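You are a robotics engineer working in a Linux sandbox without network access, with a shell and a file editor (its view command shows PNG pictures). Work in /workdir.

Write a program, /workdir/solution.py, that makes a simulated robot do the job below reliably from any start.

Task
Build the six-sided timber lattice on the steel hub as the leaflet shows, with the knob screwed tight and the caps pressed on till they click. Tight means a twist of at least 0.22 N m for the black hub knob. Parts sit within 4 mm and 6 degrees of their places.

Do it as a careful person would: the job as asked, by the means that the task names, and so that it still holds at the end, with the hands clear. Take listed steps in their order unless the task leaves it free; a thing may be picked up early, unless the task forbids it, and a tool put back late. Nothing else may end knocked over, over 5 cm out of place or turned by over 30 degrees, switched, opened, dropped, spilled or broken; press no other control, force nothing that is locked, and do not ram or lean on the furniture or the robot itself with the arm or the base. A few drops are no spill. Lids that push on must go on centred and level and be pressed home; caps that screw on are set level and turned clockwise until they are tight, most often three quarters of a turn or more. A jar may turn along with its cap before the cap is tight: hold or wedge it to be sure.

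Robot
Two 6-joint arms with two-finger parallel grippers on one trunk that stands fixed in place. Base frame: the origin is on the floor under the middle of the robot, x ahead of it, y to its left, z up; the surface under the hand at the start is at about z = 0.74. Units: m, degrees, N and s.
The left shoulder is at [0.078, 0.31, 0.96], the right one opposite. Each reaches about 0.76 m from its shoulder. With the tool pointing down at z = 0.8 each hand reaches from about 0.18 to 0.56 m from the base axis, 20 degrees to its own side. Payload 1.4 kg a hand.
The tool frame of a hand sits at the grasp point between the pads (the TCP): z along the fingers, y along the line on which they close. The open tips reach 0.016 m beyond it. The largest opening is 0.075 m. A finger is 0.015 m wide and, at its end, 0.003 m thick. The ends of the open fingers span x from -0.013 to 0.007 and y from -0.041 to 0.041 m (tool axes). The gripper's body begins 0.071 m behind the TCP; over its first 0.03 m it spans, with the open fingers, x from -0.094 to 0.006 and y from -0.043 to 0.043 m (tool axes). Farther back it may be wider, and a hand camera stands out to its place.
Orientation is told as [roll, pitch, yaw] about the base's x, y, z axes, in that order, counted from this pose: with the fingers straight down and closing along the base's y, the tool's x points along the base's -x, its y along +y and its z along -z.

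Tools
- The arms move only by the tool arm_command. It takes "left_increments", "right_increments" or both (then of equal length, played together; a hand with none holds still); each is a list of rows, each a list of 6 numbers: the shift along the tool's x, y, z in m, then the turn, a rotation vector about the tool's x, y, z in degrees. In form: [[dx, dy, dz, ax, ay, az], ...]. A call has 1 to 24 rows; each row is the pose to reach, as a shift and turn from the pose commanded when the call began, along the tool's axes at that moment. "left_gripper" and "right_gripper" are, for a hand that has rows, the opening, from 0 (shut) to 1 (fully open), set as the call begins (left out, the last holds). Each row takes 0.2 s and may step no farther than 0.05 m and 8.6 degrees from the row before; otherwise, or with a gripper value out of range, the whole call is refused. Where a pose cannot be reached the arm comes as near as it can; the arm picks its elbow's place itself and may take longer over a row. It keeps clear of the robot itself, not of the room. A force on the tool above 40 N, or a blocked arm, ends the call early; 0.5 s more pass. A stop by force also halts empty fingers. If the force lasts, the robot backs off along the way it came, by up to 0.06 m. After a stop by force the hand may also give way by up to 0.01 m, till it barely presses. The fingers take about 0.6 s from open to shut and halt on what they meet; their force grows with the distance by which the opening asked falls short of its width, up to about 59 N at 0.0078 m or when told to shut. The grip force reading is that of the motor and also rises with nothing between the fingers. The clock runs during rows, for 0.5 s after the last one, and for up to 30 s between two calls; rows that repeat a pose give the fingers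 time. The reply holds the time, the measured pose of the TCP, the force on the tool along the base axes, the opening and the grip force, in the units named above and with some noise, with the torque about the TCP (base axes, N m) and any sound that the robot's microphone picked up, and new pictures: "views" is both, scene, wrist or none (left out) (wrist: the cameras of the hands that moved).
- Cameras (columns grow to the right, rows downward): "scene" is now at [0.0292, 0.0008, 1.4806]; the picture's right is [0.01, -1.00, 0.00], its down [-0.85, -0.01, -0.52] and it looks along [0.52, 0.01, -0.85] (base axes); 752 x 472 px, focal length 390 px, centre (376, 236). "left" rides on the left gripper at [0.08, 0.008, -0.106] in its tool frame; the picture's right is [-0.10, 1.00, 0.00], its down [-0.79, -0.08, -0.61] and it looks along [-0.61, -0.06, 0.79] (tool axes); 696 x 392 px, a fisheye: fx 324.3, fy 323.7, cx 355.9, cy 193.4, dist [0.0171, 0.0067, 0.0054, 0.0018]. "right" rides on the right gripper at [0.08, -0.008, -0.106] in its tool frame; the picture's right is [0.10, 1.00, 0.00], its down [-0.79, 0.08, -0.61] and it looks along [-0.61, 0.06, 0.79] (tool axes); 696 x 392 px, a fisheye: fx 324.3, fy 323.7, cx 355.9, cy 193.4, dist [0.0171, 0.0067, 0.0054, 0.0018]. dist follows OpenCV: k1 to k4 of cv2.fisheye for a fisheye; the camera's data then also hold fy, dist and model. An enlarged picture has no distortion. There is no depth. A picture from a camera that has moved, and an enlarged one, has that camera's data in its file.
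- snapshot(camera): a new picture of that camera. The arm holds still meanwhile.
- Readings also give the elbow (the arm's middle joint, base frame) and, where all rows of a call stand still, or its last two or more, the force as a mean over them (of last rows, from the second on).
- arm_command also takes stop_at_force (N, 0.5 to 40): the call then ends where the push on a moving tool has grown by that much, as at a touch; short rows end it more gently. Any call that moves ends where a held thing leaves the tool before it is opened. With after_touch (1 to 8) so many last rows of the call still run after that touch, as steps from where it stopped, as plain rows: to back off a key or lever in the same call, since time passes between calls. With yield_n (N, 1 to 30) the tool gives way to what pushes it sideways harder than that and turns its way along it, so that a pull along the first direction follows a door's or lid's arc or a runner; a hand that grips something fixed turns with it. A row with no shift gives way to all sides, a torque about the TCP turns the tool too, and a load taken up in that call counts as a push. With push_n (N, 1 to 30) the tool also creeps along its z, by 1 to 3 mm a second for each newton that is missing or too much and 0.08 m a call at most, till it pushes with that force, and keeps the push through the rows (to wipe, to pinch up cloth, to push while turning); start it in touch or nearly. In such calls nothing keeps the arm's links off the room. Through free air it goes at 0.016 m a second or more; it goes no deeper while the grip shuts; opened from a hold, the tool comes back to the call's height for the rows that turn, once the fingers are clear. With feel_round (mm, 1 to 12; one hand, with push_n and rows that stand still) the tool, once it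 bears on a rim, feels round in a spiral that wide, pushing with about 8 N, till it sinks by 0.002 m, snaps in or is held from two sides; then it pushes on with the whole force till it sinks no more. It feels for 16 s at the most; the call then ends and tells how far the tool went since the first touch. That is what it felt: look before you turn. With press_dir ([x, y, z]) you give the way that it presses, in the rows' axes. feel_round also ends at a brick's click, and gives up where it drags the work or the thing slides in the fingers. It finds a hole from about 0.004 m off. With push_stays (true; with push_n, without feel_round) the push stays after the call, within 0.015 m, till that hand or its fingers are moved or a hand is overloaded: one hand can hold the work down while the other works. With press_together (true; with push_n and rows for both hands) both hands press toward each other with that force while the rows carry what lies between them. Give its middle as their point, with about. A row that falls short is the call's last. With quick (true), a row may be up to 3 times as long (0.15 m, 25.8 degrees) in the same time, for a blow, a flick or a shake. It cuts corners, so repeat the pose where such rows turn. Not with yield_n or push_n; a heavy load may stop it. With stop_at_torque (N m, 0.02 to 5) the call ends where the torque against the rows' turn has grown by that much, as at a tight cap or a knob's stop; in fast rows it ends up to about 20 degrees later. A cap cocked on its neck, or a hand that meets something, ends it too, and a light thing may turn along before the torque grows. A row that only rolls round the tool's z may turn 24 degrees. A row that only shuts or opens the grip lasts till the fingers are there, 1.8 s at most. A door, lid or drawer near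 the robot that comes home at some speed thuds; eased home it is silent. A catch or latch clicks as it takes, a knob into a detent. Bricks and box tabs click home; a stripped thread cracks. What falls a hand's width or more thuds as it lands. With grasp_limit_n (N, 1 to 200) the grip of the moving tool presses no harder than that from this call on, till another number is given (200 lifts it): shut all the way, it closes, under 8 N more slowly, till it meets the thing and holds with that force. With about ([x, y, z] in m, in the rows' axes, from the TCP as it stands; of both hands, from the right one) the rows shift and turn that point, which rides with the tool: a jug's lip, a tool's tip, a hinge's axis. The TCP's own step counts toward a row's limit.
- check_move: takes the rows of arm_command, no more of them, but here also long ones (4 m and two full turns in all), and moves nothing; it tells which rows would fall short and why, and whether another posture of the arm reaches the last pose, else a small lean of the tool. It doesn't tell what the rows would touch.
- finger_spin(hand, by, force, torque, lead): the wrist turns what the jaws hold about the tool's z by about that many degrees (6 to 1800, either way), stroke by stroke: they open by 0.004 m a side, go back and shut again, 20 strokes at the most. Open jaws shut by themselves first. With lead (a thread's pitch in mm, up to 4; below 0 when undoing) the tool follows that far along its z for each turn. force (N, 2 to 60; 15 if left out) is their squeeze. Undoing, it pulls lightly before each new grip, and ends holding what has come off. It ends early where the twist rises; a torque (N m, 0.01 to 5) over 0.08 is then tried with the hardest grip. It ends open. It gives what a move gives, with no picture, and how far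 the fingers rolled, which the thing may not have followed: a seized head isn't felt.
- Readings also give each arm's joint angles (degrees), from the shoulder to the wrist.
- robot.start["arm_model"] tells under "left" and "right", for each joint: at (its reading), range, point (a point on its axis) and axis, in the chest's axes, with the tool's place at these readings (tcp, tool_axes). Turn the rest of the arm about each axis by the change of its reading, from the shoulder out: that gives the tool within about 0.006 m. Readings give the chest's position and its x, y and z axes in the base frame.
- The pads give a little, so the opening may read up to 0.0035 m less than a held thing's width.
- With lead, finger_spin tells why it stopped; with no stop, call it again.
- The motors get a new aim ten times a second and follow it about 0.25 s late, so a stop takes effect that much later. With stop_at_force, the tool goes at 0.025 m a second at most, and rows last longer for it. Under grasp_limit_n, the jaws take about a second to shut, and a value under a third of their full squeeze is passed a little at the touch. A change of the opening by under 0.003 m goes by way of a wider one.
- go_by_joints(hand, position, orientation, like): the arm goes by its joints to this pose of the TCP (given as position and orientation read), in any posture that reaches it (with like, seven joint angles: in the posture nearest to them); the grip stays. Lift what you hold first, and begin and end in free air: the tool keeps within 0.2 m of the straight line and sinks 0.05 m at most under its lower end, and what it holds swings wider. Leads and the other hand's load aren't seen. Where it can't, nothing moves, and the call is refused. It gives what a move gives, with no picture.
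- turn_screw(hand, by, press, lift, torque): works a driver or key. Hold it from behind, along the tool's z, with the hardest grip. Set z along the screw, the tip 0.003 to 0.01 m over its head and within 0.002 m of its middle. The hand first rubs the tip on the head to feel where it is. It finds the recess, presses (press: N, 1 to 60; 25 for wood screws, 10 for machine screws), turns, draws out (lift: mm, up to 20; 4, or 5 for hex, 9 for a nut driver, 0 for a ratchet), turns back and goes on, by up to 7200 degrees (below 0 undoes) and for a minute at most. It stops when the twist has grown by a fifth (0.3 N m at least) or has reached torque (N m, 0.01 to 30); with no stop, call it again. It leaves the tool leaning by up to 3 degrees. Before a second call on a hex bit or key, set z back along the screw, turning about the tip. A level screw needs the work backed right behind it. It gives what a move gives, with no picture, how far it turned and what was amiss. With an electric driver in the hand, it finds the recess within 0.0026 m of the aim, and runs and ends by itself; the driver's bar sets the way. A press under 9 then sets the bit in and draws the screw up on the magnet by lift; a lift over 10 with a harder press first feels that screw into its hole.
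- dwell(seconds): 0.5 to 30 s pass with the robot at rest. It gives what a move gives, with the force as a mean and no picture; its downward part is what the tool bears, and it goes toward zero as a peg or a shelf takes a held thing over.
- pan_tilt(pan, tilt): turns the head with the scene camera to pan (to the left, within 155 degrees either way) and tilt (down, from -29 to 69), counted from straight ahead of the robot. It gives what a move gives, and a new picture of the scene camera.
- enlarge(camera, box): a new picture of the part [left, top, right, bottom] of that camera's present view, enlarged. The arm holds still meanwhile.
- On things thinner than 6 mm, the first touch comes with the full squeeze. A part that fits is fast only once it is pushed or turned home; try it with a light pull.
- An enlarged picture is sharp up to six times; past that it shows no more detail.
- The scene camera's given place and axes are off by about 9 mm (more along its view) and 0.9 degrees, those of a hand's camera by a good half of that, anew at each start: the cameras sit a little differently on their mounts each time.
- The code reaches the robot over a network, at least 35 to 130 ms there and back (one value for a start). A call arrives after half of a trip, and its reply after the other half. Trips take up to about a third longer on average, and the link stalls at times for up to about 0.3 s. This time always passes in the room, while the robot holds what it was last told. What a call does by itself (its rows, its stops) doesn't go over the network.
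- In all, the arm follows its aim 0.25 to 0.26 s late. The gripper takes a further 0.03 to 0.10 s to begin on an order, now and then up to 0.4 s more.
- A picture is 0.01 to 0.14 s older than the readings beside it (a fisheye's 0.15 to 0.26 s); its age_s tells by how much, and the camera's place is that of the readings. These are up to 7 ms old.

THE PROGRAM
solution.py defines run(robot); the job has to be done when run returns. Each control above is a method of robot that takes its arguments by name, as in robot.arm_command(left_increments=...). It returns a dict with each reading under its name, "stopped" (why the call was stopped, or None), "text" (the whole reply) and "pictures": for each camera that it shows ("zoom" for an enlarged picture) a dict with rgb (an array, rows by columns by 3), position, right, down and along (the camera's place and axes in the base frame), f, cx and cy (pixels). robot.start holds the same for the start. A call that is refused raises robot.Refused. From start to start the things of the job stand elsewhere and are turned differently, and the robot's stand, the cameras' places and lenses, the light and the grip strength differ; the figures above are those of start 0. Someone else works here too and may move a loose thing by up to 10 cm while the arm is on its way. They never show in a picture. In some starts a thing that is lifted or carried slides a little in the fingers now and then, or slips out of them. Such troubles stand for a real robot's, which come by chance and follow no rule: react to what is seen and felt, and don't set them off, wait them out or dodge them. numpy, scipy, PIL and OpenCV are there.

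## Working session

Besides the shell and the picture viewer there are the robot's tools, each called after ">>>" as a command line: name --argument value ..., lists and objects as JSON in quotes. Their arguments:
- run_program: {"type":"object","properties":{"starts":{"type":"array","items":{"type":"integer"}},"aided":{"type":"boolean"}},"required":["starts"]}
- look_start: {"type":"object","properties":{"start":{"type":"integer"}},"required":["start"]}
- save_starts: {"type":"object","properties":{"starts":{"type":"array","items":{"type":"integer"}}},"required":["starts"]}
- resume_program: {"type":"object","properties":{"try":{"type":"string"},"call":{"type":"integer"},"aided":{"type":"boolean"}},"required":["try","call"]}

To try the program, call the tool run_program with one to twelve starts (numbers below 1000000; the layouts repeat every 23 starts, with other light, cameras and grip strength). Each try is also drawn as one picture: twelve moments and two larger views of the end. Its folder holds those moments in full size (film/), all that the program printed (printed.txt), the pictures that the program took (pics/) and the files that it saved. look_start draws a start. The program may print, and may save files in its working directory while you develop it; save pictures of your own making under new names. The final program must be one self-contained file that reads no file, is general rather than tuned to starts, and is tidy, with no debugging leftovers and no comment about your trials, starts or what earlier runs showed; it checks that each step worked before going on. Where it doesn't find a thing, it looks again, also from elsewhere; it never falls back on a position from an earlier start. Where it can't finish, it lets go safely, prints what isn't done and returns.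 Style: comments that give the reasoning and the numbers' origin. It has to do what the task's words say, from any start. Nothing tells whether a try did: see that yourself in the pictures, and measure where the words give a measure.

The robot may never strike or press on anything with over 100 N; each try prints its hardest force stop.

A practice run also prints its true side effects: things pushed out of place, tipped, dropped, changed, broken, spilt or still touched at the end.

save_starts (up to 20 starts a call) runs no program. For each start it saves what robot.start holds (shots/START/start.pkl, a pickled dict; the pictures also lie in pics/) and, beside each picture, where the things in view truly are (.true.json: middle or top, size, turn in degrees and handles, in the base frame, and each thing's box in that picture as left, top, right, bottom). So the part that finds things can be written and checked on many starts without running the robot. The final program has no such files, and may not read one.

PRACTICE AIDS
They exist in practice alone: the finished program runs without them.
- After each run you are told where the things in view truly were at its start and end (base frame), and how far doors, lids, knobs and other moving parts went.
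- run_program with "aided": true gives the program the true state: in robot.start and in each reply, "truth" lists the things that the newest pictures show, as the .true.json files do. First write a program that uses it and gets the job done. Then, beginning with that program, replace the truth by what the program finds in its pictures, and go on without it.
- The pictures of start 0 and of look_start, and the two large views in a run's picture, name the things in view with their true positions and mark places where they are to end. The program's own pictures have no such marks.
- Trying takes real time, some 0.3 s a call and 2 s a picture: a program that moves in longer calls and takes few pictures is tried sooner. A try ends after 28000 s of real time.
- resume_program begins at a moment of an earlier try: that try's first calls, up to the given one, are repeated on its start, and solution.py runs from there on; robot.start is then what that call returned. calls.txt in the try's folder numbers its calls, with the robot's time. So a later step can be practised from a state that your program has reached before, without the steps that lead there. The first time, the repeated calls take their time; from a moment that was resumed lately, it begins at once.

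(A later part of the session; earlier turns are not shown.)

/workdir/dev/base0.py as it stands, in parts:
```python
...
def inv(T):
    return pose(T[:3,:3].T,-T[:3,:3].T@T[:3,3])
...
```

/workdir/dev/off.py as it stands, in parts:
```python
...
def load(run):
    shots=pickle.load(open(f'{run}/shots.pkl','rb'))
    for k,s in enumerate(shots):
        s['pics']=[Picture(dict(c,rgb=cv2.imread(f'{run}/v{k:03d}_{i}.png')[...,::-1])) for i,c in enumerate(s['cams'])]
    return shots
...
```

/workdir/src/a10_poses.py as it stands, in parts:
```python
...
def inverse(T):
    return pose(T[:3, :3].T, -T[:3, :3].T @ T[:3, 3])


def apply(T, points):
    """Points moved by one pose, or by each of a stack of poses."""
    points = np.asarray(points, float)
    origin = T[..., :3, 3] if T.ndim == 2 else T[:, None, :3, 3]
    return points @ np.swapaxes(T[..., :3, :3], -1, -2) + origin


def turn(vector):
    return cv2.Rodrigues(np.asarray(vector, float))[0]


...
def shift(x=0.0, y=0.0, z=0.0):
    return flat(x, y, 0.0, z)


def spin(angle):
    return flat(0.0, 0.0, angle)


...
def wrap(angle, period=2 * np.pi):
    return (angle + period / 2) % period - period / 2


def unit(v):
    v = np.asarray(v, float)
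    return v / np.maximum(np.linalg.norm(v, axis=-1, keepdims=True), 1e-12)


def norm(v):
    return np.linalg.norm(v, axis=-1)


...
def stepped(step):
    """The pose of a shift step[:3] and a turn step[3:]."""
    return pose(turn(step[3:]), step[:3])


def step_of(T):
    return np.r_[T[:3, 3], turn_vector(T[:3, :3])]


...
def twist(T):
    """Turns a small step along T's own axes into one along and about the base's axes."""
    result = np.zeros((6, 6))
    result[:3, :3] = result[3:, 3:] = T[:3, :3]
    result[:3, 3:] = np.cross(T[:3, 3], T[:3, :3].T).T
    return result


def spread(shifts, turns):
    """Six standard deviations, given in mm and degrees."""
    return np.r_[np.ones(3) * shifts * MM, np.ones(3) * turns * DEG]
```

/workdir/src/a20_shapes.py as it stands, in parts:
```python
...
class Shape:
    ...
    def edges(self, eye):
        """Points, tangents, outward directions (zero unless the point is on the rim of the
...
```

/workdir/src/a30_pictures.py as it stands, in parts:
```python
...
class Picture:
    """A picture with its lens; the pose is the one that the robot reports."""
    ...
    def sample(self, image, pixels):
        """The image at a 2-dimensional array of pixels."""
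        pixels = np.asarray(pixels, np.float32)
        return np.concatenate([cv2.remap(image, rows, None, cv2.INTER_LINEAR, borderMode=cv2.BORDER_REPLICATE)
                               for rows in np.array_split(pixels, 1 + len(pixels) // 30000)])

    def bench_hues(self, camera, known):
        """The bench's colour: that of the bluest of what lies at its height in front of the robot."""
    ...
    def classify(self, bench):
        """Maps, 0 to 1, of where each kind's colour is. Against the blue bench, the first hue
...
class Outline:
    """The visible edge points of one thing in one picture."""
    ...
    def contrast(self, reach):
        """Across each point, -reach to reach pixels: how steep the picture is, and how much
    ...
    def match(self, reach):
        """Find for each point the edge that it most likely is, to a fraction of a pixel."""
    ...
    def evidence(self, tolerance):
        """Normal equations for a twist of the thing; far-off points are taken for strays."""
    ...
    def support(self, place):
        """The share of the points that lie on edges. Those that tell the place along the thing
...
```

```bash
cd /workdir/src && cat > a40_belief.py <<'E'

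# ----------------------------------------------------------------------------
# What is known: one Kalman filter over the parts' poses and the errors of arms and cameras
# ----------------------------------------------------------------------------

FREE = 1e3   # a standard deviation that says nothing


class Belief:
    def __init__(self):
        self.x, self.P = np.zeros(0), np.zeros((0, 0))

    def add(self, sigma):
        """Make room for more unknowns, and tell their indices."""
        old, new = len(self.x), len(sigma)
        self.x, self.P = np.pad(self.x, (0, new)), np.pad(self.P, (0, new))
        index = np.arange(old, old + new)
        self.P[index, index] = np.square(sigma)
        return index

    def fade(self, index, sigma, kept):
        """Let these unknowns drift back toward a fresh draw of that spread."""
        self.x[index] *= kept
        self.P[index] *= kept
        self.P[:, index] *= kept
        self.P[index, index] += (1 - kept ** 2) * np.square(sigma)

    def solve(self, J, H, g, x):
        """The state and covariance after evidence H, g (normal equations) on J x, taken at x."""
        PJ = self.P @ J.T
        gain = np.linalg.solve((np.eye(len(H)) + H @ J @ PJ).T, PJ.T).T
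        P = self.P - gain @ H @ PJ.T
        return self.x + gain @ (H @ J @ (x - self.x) - g), (P + P.T) / 2


class Frame:
    """A pose that is uncertain relative to its parent: None (the room), an arm or another frame."""

    def __init__(self, belief, anchor, parent=None, sigma=(0,) * 6):
        self.belief, self.anchor, self.parent = belief, anchor, parent
        self.index = belief.add(sigma)

    def locate(self, x):
        """The pose for this state, and its twist for a change of the state."""
        T, J = locate(self.parent, x)
        T, J = T @ self.anchor @ stepped(x[self.index]), J.copy()
        J[:, self.index] += twist(T)
        return T, J

    @property
    def pose(self):
        return self.locate(self.belief.x)[0]

    @property
    def local(self):
        return self.anchor @ stepped(self.belief.x[self.index])

    def put(self, local, parent, sigma=(0,) * 6):
        """Forget all that was known of this pose."""
        self.anchor, self.parent = local, parent
        self.belief.fade(self.index, 0.0, 0.0)
        self.loosen(sigma, level=True)

    def loosen(self, sigma, level=False):
        """It may have moved by about that much: along its own axes, or with level, the base's."""
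        self.anchor = self.local
        self.belief.x[self.index] = 0
        axes = np.kron(np.eye(2), self.pose[:3, :3].T) if level else np.eye(6)
        self.belief.P[np.ix_(self.index, self.index)] += axes @ np.diag(np.square(sigma)) @ axes.T

    def hand_over(self, parent):
        """Ride on another parent from now on, from the same place and with the same doubts."""
        belief = self.belief
        (T, J), (base, base_J) = self.locate(belief.x), locate(parent, belief.x)
        change = np.eye(len(belief.x))
        change[self.index] = np.linalg.solve(twist(T), J - base_J)
        belief.P = change @ belief.P @ change.T
        belief.x[self.index] = 0
        self.anchor, self.parent = inverse(base) @ T, parent

    def assume(self, local, sigma):
        """Take it as known, to sigma along local's axes, that the pose on the parent is local."""
        belief = self.belief
        J = np.zeros((6, len(belief.x)))
        J[:, self.index] = np.eye(6)
        H = np.diag(1 / np.square(sigma))
        belief.x, belief.P = belief.solve(J, H, H @ step_of(inverse(local) @ self.local), belief.x)


def locate(frame, x):
    return (np.eye(4), np.zeros((6, len(x)))) if frame is None else frame.locate(x)


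class Part(Frame):
    def __init__(self, belief, kind):
        super().__init__(belief, np.eye(4))
        self.kind = kind
        self.known = False   # whether it has been found
        self.seat = None     # its place in the lattice, once it sits there


def climb(score, size, rounds, random):
    """Maximise score over a standard normal of that size, by sampling ever closer round the best."""
    mean, root = np.zeros(size), np.eye(size)
    for level in rounds:
        tries = mean + random.standard_normal((min(400 * size, 3000), size)) @ root.T
        best = tries[np.argsort(0.004 * np.square(tries).sum(1) - score(tries, level))[:15 + 3 * size]]
        mean = best[:8].mean(0)
        root = np.linalg.cholesky(np.atleast_2d(np.cov(best.T)) * 1.5 + 1e-8 * np.eye(size))
    return mean


class Sight:
    """A picture in which things are fitted; what fits goes into the belief."""

    GOOD = 0.5   # true fits have 0.6 to 0.95 of their points on edges, false ones under 0.4

    def __init__(self, picture, camera, things, screens=()):
        self.picture, self.camera, self.belief = picture, camera, camera.belief
        self.things = things       # all that may be in view
        self.screens = screens     # (shape, frame, offset) of what only hides things
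        self.random = np.random.default_rng(0)

    def outlines(self, things, x):
        camera = self.camera.locate(x)[0]
        places = {thing: thing.locate(x)[0] for thing in {*self.things, *things}}
        screens = [(shape, locate(frame, x)[0] @ offset) for shape, frame, offset in self.screens]
        return {thing: Outline(self.picture, camera, thing.kind, places[thing], screens +
                               [(other.kind.shape, places[other]) for other in self.things if other is not thing])
                for thing in things}

    def follow(self, outlines, x):
        """Bring the outlines up to this state; tell each thing's twist against the camera."""
        camera, camera_J = self.camera.locate(x)
        rates = []
        for thing, outline in outlines.items():
            place, J = thing.locate(x)
            outline.follow(camera, place)
            rates.append(J - camera_J)
        return rates

    def doubts(self, flow, root):
        """The main ways (columns) in which the state may be off so that it shows in the pixels."""
        _, sizes, ways = np.linalg.svd(flow @ root / np.sqrt(len(flow)), full_matrices=False)
        return root @ ways[:min(9, (sizes > 0.35).sum())].T, norm(sizes)

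    def search(self, outlines):
        """A state under which the outlines lie within a pixel or two of where they belong."""
        values, vectors = np.linalg.eigh(self.belief.P)
        root, x = vectors * np.sqrt(np.maximum(values, 0)), self.belief.x
        for coarse in (True, True, False):
            rates = self.follow(outlines, x)
            ways, doubt = self.doubts(np.vstack([o.across @ J for o, J in zip(outlines.values(), rates)]), root)
            if coarse and doubt > 4:
                x = x + ways @ self.by_colour(outlines, [J @ ways for J in rates], doubt)
                root = root * max(0.2, 3 / doubt)
            elif not coarse and ways.size:
                x = x + ways @ self.by_edges(outlines, [J @ ways for J in rates], doubt)
        return x

    def by_colour(self, outlines, rates, doubt):
        """Slide the rims until each thing's colour is inside of them and not outside."""
        rims = []
        for outline, rate in zip(outlines.values(), rates):
            rim = np.flatnonzero(outline.rim)
            rim = rim[::1 + len(rim) * len(outlines) // 200]
            if len(rim):
                rims.append((outline, rim, (outline.flow[rim] @ rate).reshape(-1, rate.shape[1]).T))

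        def score(tries, reach):
            total = np.zeros(len(tries))
            for outline, rim, flow in rims:
                width = min(reach, 8 * outline.scale)   # no part is thinner than 16 mm, as seen
                pixels = outline.pixel[rim] + (tries @ flow).reshape(len(tries), -1, 2)
                tone, step = self.picture.tone(outline.kind, reach * 0.6), width * outline.normal[rim]
                total += (self.picture.sample(tone, pixels - step) - self.picture.sample(tone, pixels + step)).mean(1)
            return total / max(len(rims), 1)

        return climb(score, rates[0].shape[1], np.geomspace(np.clip(doubt / 2.5, 2.5, 12), 2, 5), self.random)

    def by_edges(self, outlines, rates, doubt):
        """Slide the outlines until most of their points lie on edges."""
        reach = int(np.clip(3.5 * doubt, 4, 16))
        every = 1 + sum(map(len, outlines.values())) // 400
        likeness = np.vstack([outline.contrast(reach)[1] for outline in outlines.values()])[::every]
        across = np.vstack([o.across @ rate for o, rate in zip(outlines.values(), rates)])[::every]
        weight = np.concatenate([outline.weight for outline in outlines.values()])[::every]
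        likeness = np.pad(likeness, ((0, 0), (1, 1)), constant_values=0.1)

        def score(tries, blur):
            columns = np.clip(np.rint(tries @ across.T).astype(int) + reach + 1, 0, 2 * reach + 2)
            smooth = ndimage.gaussian_filter1d(likeness, blur, axis=1, mode="nearest")
            return smooth[np.arange(len(weight)), columns] @ weight / weight.sum()

        return climb(score, across.shape[1], (1.2, 0.8, 0.4), self.random)

    def refine(self, outlines, x, reaches):
        """Pull the outlines onto their edges; tell the state and its covariance."""
        for reach in reaches:
            for step in range(2):
                rates = self.follow(outlines, x)
                H, g = np.zeros((6 * len(rates),) * 2), np.zeros(6 * len(rates))
                for k, (thing, outline) in enumerate(outlines.items()):
                    if step == 0:
                        outline.match(round(reach * max(1, outline.scale / 3)))
                    own_H, own_g = outline.evidence(reach / 2 * max(1, outline.scale / 3))
                    # Lens and model are good to 0.15 % of the distance and 0.2 degrees, no more.
                    place = thing.locate(x)[0]
                    distance = norm(place[:3, 3] - self.camera.locate(x)[0][:3, 3])
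                    floor = twist(place) * spread(1.5 * distance, 0.2)
                    damping = np.linalg.inv(np.eye(6) + own_H @ floor @ floor.T)
                    rows = slice(6 * k, 6 * k + 6)
                    H[rows, rows], g[rows] = damping @ own_H, damping @ own_g
                x, P = self.belief.solve(np.vstack(rates), H, g, x)
        self.follow(outlines, x)
        return x, P

    def trial(self, things):
        """Fit these together, and tell the state, its covariance and the outlines that fit."""
        outlines = {thing: o for thing, o in self.outlines(things, self.belief.x).items() if len(o) >= 10}
        if not outlines:
            return self.belief.x, self.belief.P, {}
        x = self.search(outlines)
        outlines = {thing: o for thing, o in self.outlines(things, x).items() if len(o) >= 10}
        for reaches in ((3, 2.5, 2), (2,), (2,)):
            if not outlines:
                break
            x, P = self.refine(outlines, x, reaches)
            for thing, outline in outlines.items():
                outline.quality = outline.support(thing.locate(x)[0])
            good = {thing: outline for thing, outline in outlines.items() if outline.quality >= self.GOOD}
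            if len(good) == len(outlines):
                return x, P, good
            outlines = good
        return self.belief.x, self.belief.P, {}

    def fit(self, things, least=1):
        """Fit these together; if at least so many fit, believe it and tell which."""
        x, P, good = self.trial(things)
        if len(good) < least:
            return {}
        self.belief.x, self.belief.P = x, P
        return good

    def track(self, things, frame, sigmas, least=1, level=True):
        """Fit these, granting that frame has moved by the first of sigmas that makes them fit."""
        for sigma in sigmas:
            frame.loosen(np.zeros(6))
            before = self.belief.P.copy()
            frame.loosen(sigma, level)
            good = self.fit(things, least)
            if good:
                return good
            self.belief.P = before
        return {}


def sliding(distance, angle):
    """The spread (mm, degrees) of something that stays flat on what it lies on."""
    return spread(np.array([distance, distance, 0]), np.array([0, 0, angle]))

E
cat > a50_kinematics.py <<'E'

# ----------------------------------------------------------------------------
# The arms' kinematics
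# ----------------------------------------------------------------------------

class Linkage:
    """One arm as robot.start["arm_model"] describes it, in the base frame."""

    def __init__(self, start, hand):
        model = start["arm_model"][hand]
        chest = pose(np.array(start["chest axes"]).T, start["chest position"])
        self.used = [i for i, (low, high) in enumerate(model["range"]) if high > low]
        self.zero = np.radians(model["at"])[self.used]
        self.low, self.high = np.radians(model["range"])[self.used].T
        self.points = apply(chest, model["point"])[self.used]
        self.axes = unit(np.array(model["axis"])[self.used] @ chest[:3, :3].T)
        u, _, vt = np.linalg.svd(np.array(model["tool_axes"]).T)
        self.tool = chest @ pose(u @ vt, model["tcp"])
        # Stretched straight up, the arm shows the lengths that the closed solution needs.
        self.upright = np.array([0, 0, 0, 0, 90 * DEG, 0])
        tool, jacobian, points = self.forward(self.upright)
        self.signs = np.sign((jacobian[3:].T * [UP, Y, Y, Y, X, UP]).sum(1))
        self.base = np.r_[points[0, :2], points[1, 2]]
        self.shoulder = points[1, 0] - points[0, 0]
        self.upper, self.fore = np.diff(points[1:4, [2, 0]], axis=0) @ (1, 1j)
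        wrist = np.r_[points[5, :2], points[4, 2]]
        self.neck = wrist[2] - points[3, 2]
        self.wrist = apply(inverse(tool), wrist)

    def forward(self, joints):
        """The tool's pose, its Jacobian (shift and turn per joint), and the joints' places."""
        T, points, axes = np.eye(4), [], []
        for point, axis, angle in zip(self.points, self.axes, joints - self.zero):
            points.append(T[:3, :3] @ point + T[:3, 3])
            axes.append(T[:3, :3] @ axis)
            rotation = turn(axis * angle)
            T = T @ pose(rotation, point - rotation @ point)
        T = T @ self.tool
        points, axes = np.array(points), np.array(axes)
        return T, np.vstack([np.cross(axes, T[:3, 3] - points).T, axes.T]), points

    def solve(self, tools):
        """Joint angles, elbow up, for a stack of poses, and each one's room (in radians) to the
        nearest joint limit or to the stretched elbow; below 0 the pose is out of reach."""
        x, y, z = (apply(tools, [self.wrist])[:, 0] - self.base).T
        azimuth = np.arctan2(y, x)
        axes = (spin(-azimuth) @ tools)[:, :3, :3]
        pitch = np.arctan2(axes[:, 0, 2], axes[:, 2, 2]) % (2 * np.pi)
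        # In the arm's plane, places are complex numbers: up is real, outward imaginary.
        reach = z + 1j * (np.hypot(x, y) - self.shoulder) - self.neck * np.exp(1j * pitch)
        upper, fore = abs(self.upper), abs(self.fore)
        cosine = (abs(reach) ** 2 - upper ** 2 - fore ** 2) / (2 * upper * fore)
        bend = np.arccos(np.clip(cosine, -1, 1))
        shoulder = wrap(np.angle(reach / (upper + fore * np.exp(1j * bend)) / self.upper))
        elbow = bend - np.angle(self.fore / self.upper)
        joints = self.upright + self.signs * np.c_[
            azimuth, shoulder, elbow, pitch - shoulder - elbow,
            -np.arcsin(np.clip(axes[:, 1, 2], -1, 1)), np.arctan2(axes[:, 1, 0], axes[:, 1, 1])]
        room = np.minimum(joints - self.low, self.high - joints).min(1)
        # The arm is called stretched at a bend of 8 degrees, 1 mm short of its full length.
        return joints, np.minimum(room, np.where(cosine > 1, 1 - cosine, bend) - 8 * DEG)

    def weight(self, joints, load):
        """The torques that the arm's own weight (a guess from its looks) and a load in kg put on the joints."""
        tool, jacobian, points = self.forward(joints)
        masses = np.array([1.3, 1.0, 0.4, 0.4, 0.7, load])
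        places = np.array([(points[1] + points[2]) / 2, (points[2] + points[3]) / 2, points[3], points[5],
                           apply(tool, (-0.04, 0, -0.1)), tool[:3, 3]])
        levers = np.cross(places[None] - points[:, None], -9.81 * UP) * jacobian[3:].T[:, None]
        return (levers.sum(2) * (np.arange(6)[:, None] <= (1, 2, 3, 4, 5, 5))) @ masses


class Hand:
    """Where a hand truly is. The readings come from the motors; the truth differs by joint offsets,
    gear ratios, bending under weight, the place of the arm's foot, and a small rest that is the
    same for postures that are near each other. The filter learns all that from the pictures."""

    REST = spread(0.7, 0.1)

    def __init__(self, belief, start, name):
        self.belief, self.name = belief, name
        self.side = 1 if name == "left" else -1
        self.linkage = Linkage(start, name)
        self.offsets = belief.add(np.array([1, 1.2, 1.2, 3, 3, 3]) * DEG)
        self.ratios = belief.add(np.full(6, 0.008))
        self.bending = belief.add(np.array([0, 0.2, 0.25, 0.7, 0.7, 0]) * DEG)   # for each N m
        self.foot = belief.add(spread(12, 0.7))
        self.rest = belief.add(self.REST)
        self.load, self.joints = 0.0, None
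        self.fingers = [Frame(belief, np.eye(4), self) for _ in FINGERS]
        for finger, kind in zip(self.fingers, FINGERS):
            finger.kind = kind
        self.read(start)
        self.camera = Frame(belief, inverse(self.reading) @ Picture(start["pictures"][name]).pose, self, spread(4, 0.4))
        self.bench = None   # the bench's colour in this hand's camera

    def read(self, reply):
        joints = np.radians(reply[self.name + "_joint angles"])[self.linkage.used]
        if self.joints is not None:
            self.belief.fade(self.rest, self.REST, np.exp(-norm(joints - self.joints) / 0.6))
        self.joints = joints
        rotation = Rotation.from_euler("xyz", reply[self.name + "_orientation"], degrees=True).as_matrix()
        self.reading = pose(rotation @ FINGERS_DOWN, reply[self.name + "_position"])
        self.opening = reply[self.name + "_opening"]
        self.force = np.array(reply.get(self.name + "_mean force", reply[self.name + "_wrist_force"]))
        self.torque = np.array(reply[self.name + "_torque"])
        for finger, way in zip(self.fingers, (-0.5, 0.5)):
            finger.anchor = shift(y=way * self.opening)
        self.located = None

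    def model(self, joints, reading, x):
        """The true pose that goes with a reading, and its twist for a change of the state."""
        linkage = self.linkage
        sweep, torques = joints - np.array([0, 30, 85, 50, 90, 0]) * DEG, linkage.weight(joints, self.load)
        T, jacobian, _ = linkage.forward(joints + x[self.offsets] + x[self.ratios] * sweep + x[self.bending] * torques)
        jacobian[:3] += np.cross(T[:3, 3], jacobian[3:].T).T
        foot = shift(*linkage.base)
        T = foot @ stepped(x[self.foot]) @ inverse(foot) @ T @ inverse(linkage.forward(joints)[0]) @ reading
        J = np.zeros((6, len(x)))
        J[:, self.offsets], J[:, self.ratios], J[:, self.bending] = jacobian, jacobian * sweep, jacobian * torques
        J[:, self.foot], J[:, self.rest] = twist(foot), twist(T)
        return T @ stepped(x[self.rest]), J

    def locate(self, x):
        if self.located is None or not np.array_equal(x, self.located[0]):
            self.located = x.copy(), self.model(self.joints, self.reading, x)
        return self.located[1]

    @property
    def pose(self):
        return self.locate(self.belief.x)[0]

    def reading_for(self, tool):
        """The reading at which the tool truly has this pose."""
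        reading = tool
        for _ in range(3):
            joints = self.linkage.solve(reading[None])[0][0]
            reading = reading @ inverse(self.model(joints, reading, self.belief.x)[0]) @ tool
        return reading

E
cat > /workdir/dev/lib.py <<'E'
import glob,pickle,sys,json,os,time
for _f in sorted(glob.glob('/workdir/src/a*.py')): exec(compile(open(_f).read(),_f,'exec'))
np.set_printoptions(precision=4,suppress=True,linewidth=170)
def shots(run):
    S=pickle.load(open(f'{run}/shots.pkl','rb'))
    for k,s in enumerate(S):
        s['data']=[dict(c,rgb=cv2.imread(f'{run}/v{k:03d}_{i}.png')[...,::-1].copy()) for i,c in enumerate(s['cams'])]
    return S
def draw(rgb,outs,scale=1,col=(0,255,0),im=None):
    if im is None: im=cv2.resize(np.ascontiguousarray(rgb[...,::-1]),None,fx=scale,fy=scale,interpolation=cv2.INTER_CUBIC)
    for o in outs:
        for p in o.pixel: cv2.circle(im,tuple(int(a) for a in np.round(((p+.5)*scale-.5)*16)),12,col,-1,cv2.LINE_AA,4)
    return im
def tile(ims,cols,out='/tmp/m.png',w=None):
    if w: ims=[cv2.resize(i,(w,i.shape[0]*w//i.shape[1]),interpolation=cv2.INTER_AREA) for i in ims]
    H=max(i.shape[0] for i in ims);W=max(i.shape[1] for i in ims)
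    M=np.zeros((H*((len(ims)+cols-1)//cols),W*cols,3),np.uint8)
    for k,i in enumerate(ims): M[k//cols*H:k//cols*H+i.shape[0],k%cols*W:k%cols*W+i.shape[1]]=i
    cv2.imwrite(out,M)
def start(s): return pickle.load(open(f'/workdir/shots/{s}/start.pkl','rb'))
E
cd /workdir/dev; cat > t_fing.py <<'E'
from lib import *
from scipy.optimize import least_squares
st=start(3)
for h in('left','right'):
    L=Linkage(st,h);Q=np.random.uniform(L.low+.1,L.high-.1,(300,6));Q[:,2]=np.random.uniform(.5,2.5,300);Q[:,1]=np.random.uniform(0,1.2,300)
    T=np.array([L.forward(q)[0] for q in Q]);q,room=L.solve(T);print(h,L.signs,L.upper,L.fore,L.neck,L.wrist,np.degrees(np.percentile(abs(q-Q).max(1),[50,80,90])))
data=[]
for s in range(12):
    st=start(s);S=shots(f'../runs/008_start{s}')
    for h,ks in(('left',(0,1)),('right',(2,3))):
        B=Belief();H=Hand(B,st,h);views=[]
        for k in ks:
            for d in S[k]['data']:
                H.read(S[k]['last']);p=Picture(d);H.bench=p.bench_hues(p.pose,H.bench);p.classify(H.bench)
                sg=Sight(p,H.camera,H.fingers,[(PALM,H,np.eye(4))]);sg.GOOD=.1
                good=sg.fit(H.fingers);views.append((p,S[k]['last'],d,[round(o.quality,2) for o in good.values()]))
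        print(s,h,(B.x[H.camera.index]*[1e3,1e3,1e3,57,57,57]).round(1),[float(min(v[3],default=0)) for v in views])
        data.append((B,H,views))
ims=[]
for B,H,views in data[4:7]:
  for p,last,d,_ in views[1::2]:
    H.read(last);ims.append(draw(d['rgb'],Sight(p,H.camera,H.fingers,[(PALM,H,np.eye(4))]).outlines(H.fingers,B.x).values()))
tile(ims,3,w=600)
E
time python3 t_fing.py
```

```text
left [-1.  1.  1.  1. -1. -1.] (0.26399448437071094-2.7570713212909936e-05j) (0.24504479105637067-0.06002399107856296j) 0.07394501360295935 [-0.044   0.     -0.1664] [0.0211 0.0238 0.0291]
right [1. 1. 1. 1. 1. 1.] (0.2640381296311469+4.469789542449476e-05j) (0.24499472964176117-0.05996061718217033j) 0.07397334917584364 [-0.044  -0.0001 -0.1663] [0.0261 0.0285 0.0338]
0 left [-4.3  3.1  1.8  0.9  0.6 -0.4] [0.46, 0.37, 0.47, 0.5]
0 right [-4.2  1.6  1.9 -0.4  0.6 -0.3] [0.46, 0.34, 0.41, 0.4]
1 left [2.3 3.1 1.9 1.2 0.4 0.1] [0.34, 0.25, 0.2, 0.27]
1 right [-5.8 -1.8 -0.5  1.5  0.2  0.1] [0.31, 0.28, 0.16, 0.2]
2 left [-1.4  1.9 -3.2  1.2  0.  -0.2] [0.32, 0.23, 0.23, 0.13]
2 right [ 1.   1.1 -4.7  1.1 -0.4  0.4] [0.4, 0.32, 0.18, 0.16]
3 left [-3.5  1.9  0.9 -0.3  0.   0.1] [0.4, 0.34, 0.43, 0.29]
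3 right [-1.5  4.8  9.   1.3 -0.1  0.7] [0.29, 0.26, 0.18, 0.27]
4 left [ 2.4 -0.8  9.1  1.3 -0.3 -0.4] [0.28, 0.22, 0.17, 0.19]
4 right [ 2.9  1.3  2.   0.5 -1.8  0.4] [0.37, 0.33, 0.57, 0.51]
5 left [ 0.5 -2.4 -4.7  1.3  0.   0.1] [0.34, 0.27, 0.12, 0.21]
5 right [-0.8 10.  -0.2  0.  -0.3  0.5] [0.52, 0.41, 0.48, 0.37]
6 left [3.5 6.3 1.5 0.3 0.7 0.2] [0.44, 0.47, 0.38, 0.35]
6 right [ 4.   0.9 -1.9  1.5  0.3  0.2] [0.34, 0.3, 0.24, 0.23]
7 left [-0.2  4.8 -2.6  1.8  0.2  0. ] [0.18, 0.17, 0.12, 0.15]
7 right [-4.  -3.6  1.5 -0.2  0.7  0.2] [0.4, 0.31, 0.46, 0.41]
8 left [-5.4  4.4  1.2 -0.6 -0.4  0.4] [0.38, 0.35, 0.2, 0.18]
8 right [-1.1  6.4  0.7  1.1 -0.  -0.2] [0.34, 0.27, 0.11, 0.17]
9 left [-9.5 -1.2  4.5  0.8 -0.2  0. ] [0.42, 0.42, 0.3, 0.29]
9 right [ 5.8  4.3  2.9  1.5 -0.1 -0.1] [0.33, 0.3, 0.13, 0.26]
10 left [-4.7  0.4 -5.9  1.1  0.6 -0.5] [0.4, 0.22, 0.19, 0.25]
10 right [-0.8  4.2  1.   1.3 -0.1  0.2] [0.42, 0.34, 0.14, 0.15]
11 left [-3.4  3.7  4.3  1.2 -0.1 -0.4] [0.34, 0.24, 0.24, 0.22]
11 right [0.5 4.  0.4 1.6 0.1 0.3] [0.3, 0.34, 0.12, 0.18]
real	0m23.984s
user	0m29.658s
sys	0m6.717s
```

View /tmp/m.png

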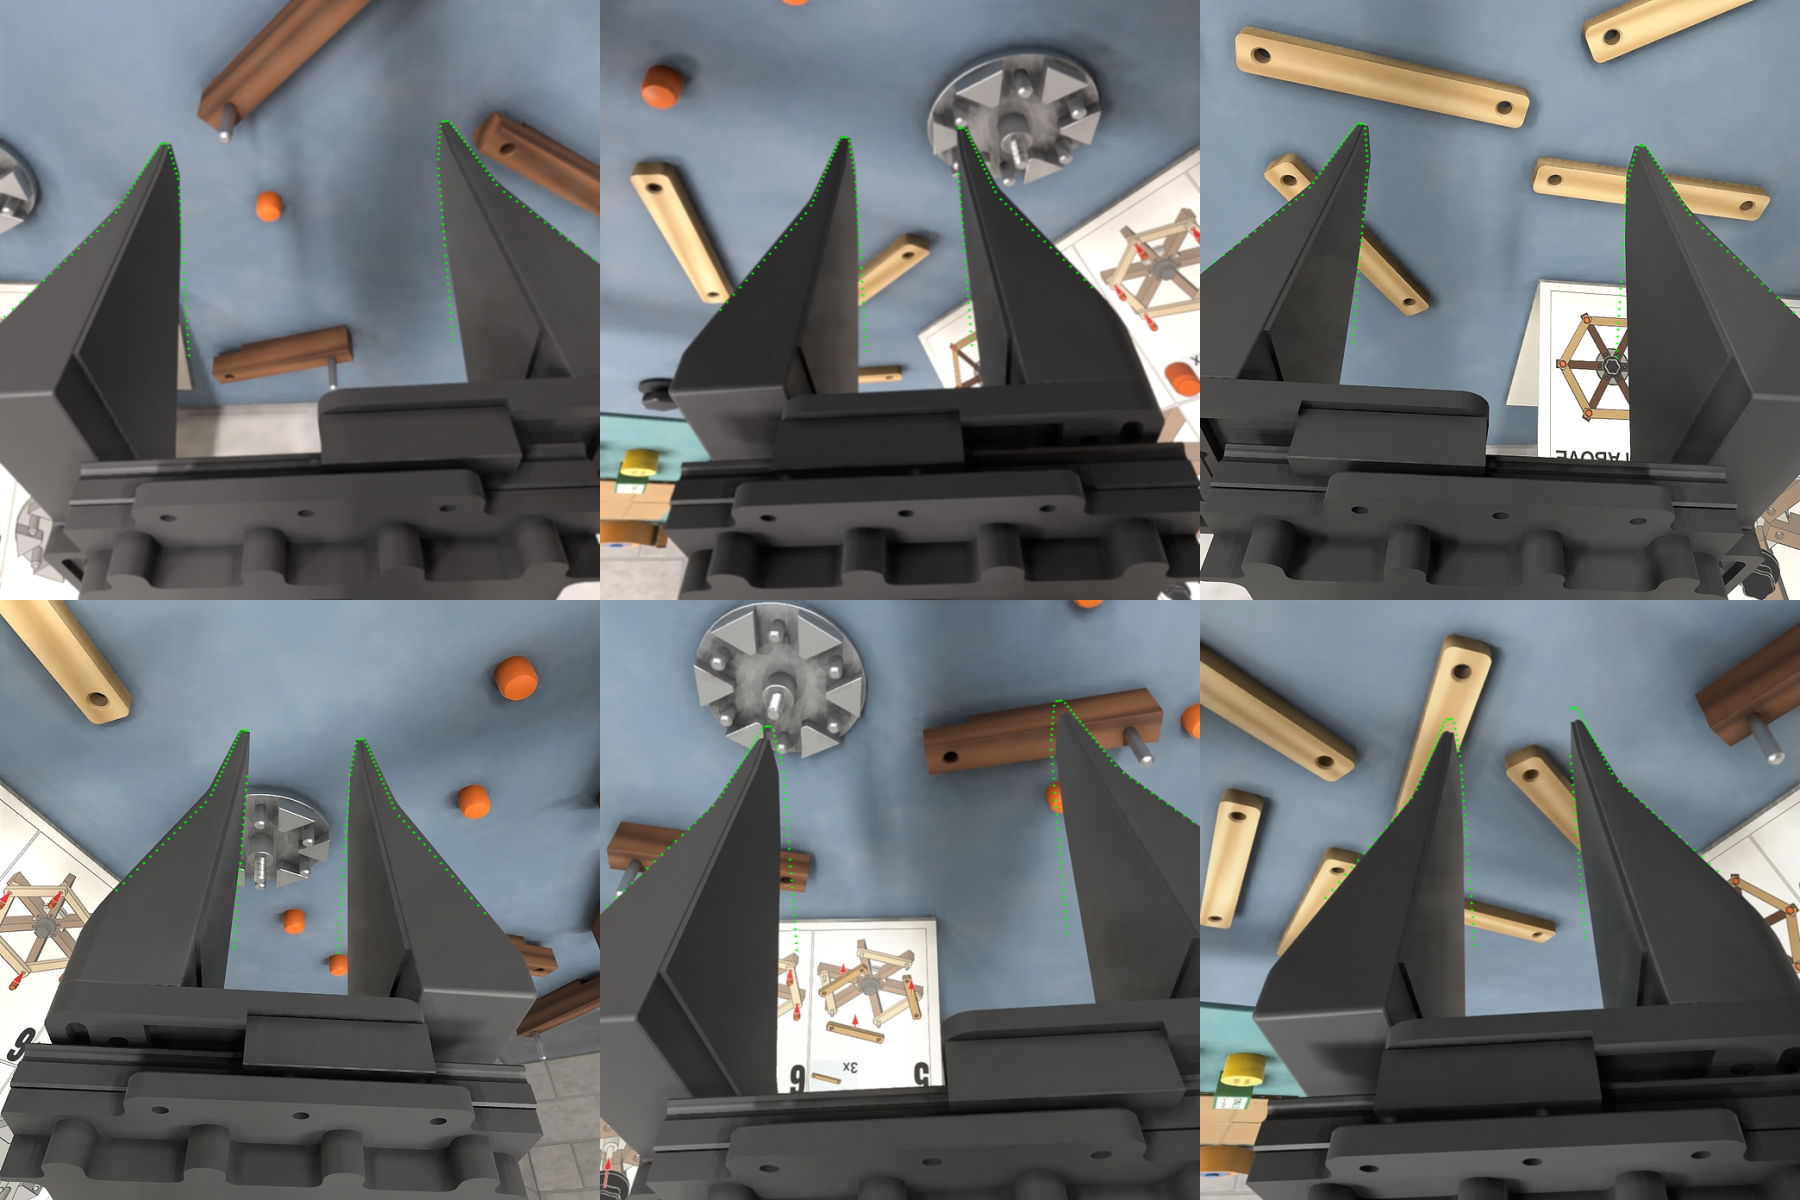

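```bash
cd /workdir && ls && ls src dev runs | head -120 && wc -l src/*.py
```

```text
dev
pics
runs
shots
solution.py
src
start0
dev:
ba.py
ba0.pkl
ba1.pkl
ba2.pkl
ba2.py
base0.py
e1.py
e2.py
e3.py
e4.py
e5.py
em.py
lib.py
mont.py
off.py
p00_head.py
p10_geom.py
p12_view.py
p14_arm.py
shapes_fit.py
t_fing.py

runs:
002_start1
003_start0
004_start1
005_start1
006_start1
007_start1
007_start2
007_start4
008_start0
008_start1
008_start10
008_start11
008_start2
008_start3
008_start4
008_start5
008_start6
008_start7
008_start8
008_start9

src:
a00_head.py
a10_poses.py
a20_shapes.py
a25_hand.py
a30_pictures.py
a40_belief.py
a50_kinematics.py
    8 src/a00_head.py
  111 src/a10_poses.py
  226 src/a20_shapes.py
   31 src/a25_hand.py
  190 src/a30_pictures.py
  261 src/a40_belief.py
  140 src/a50_kinematics.py
  967 total
```

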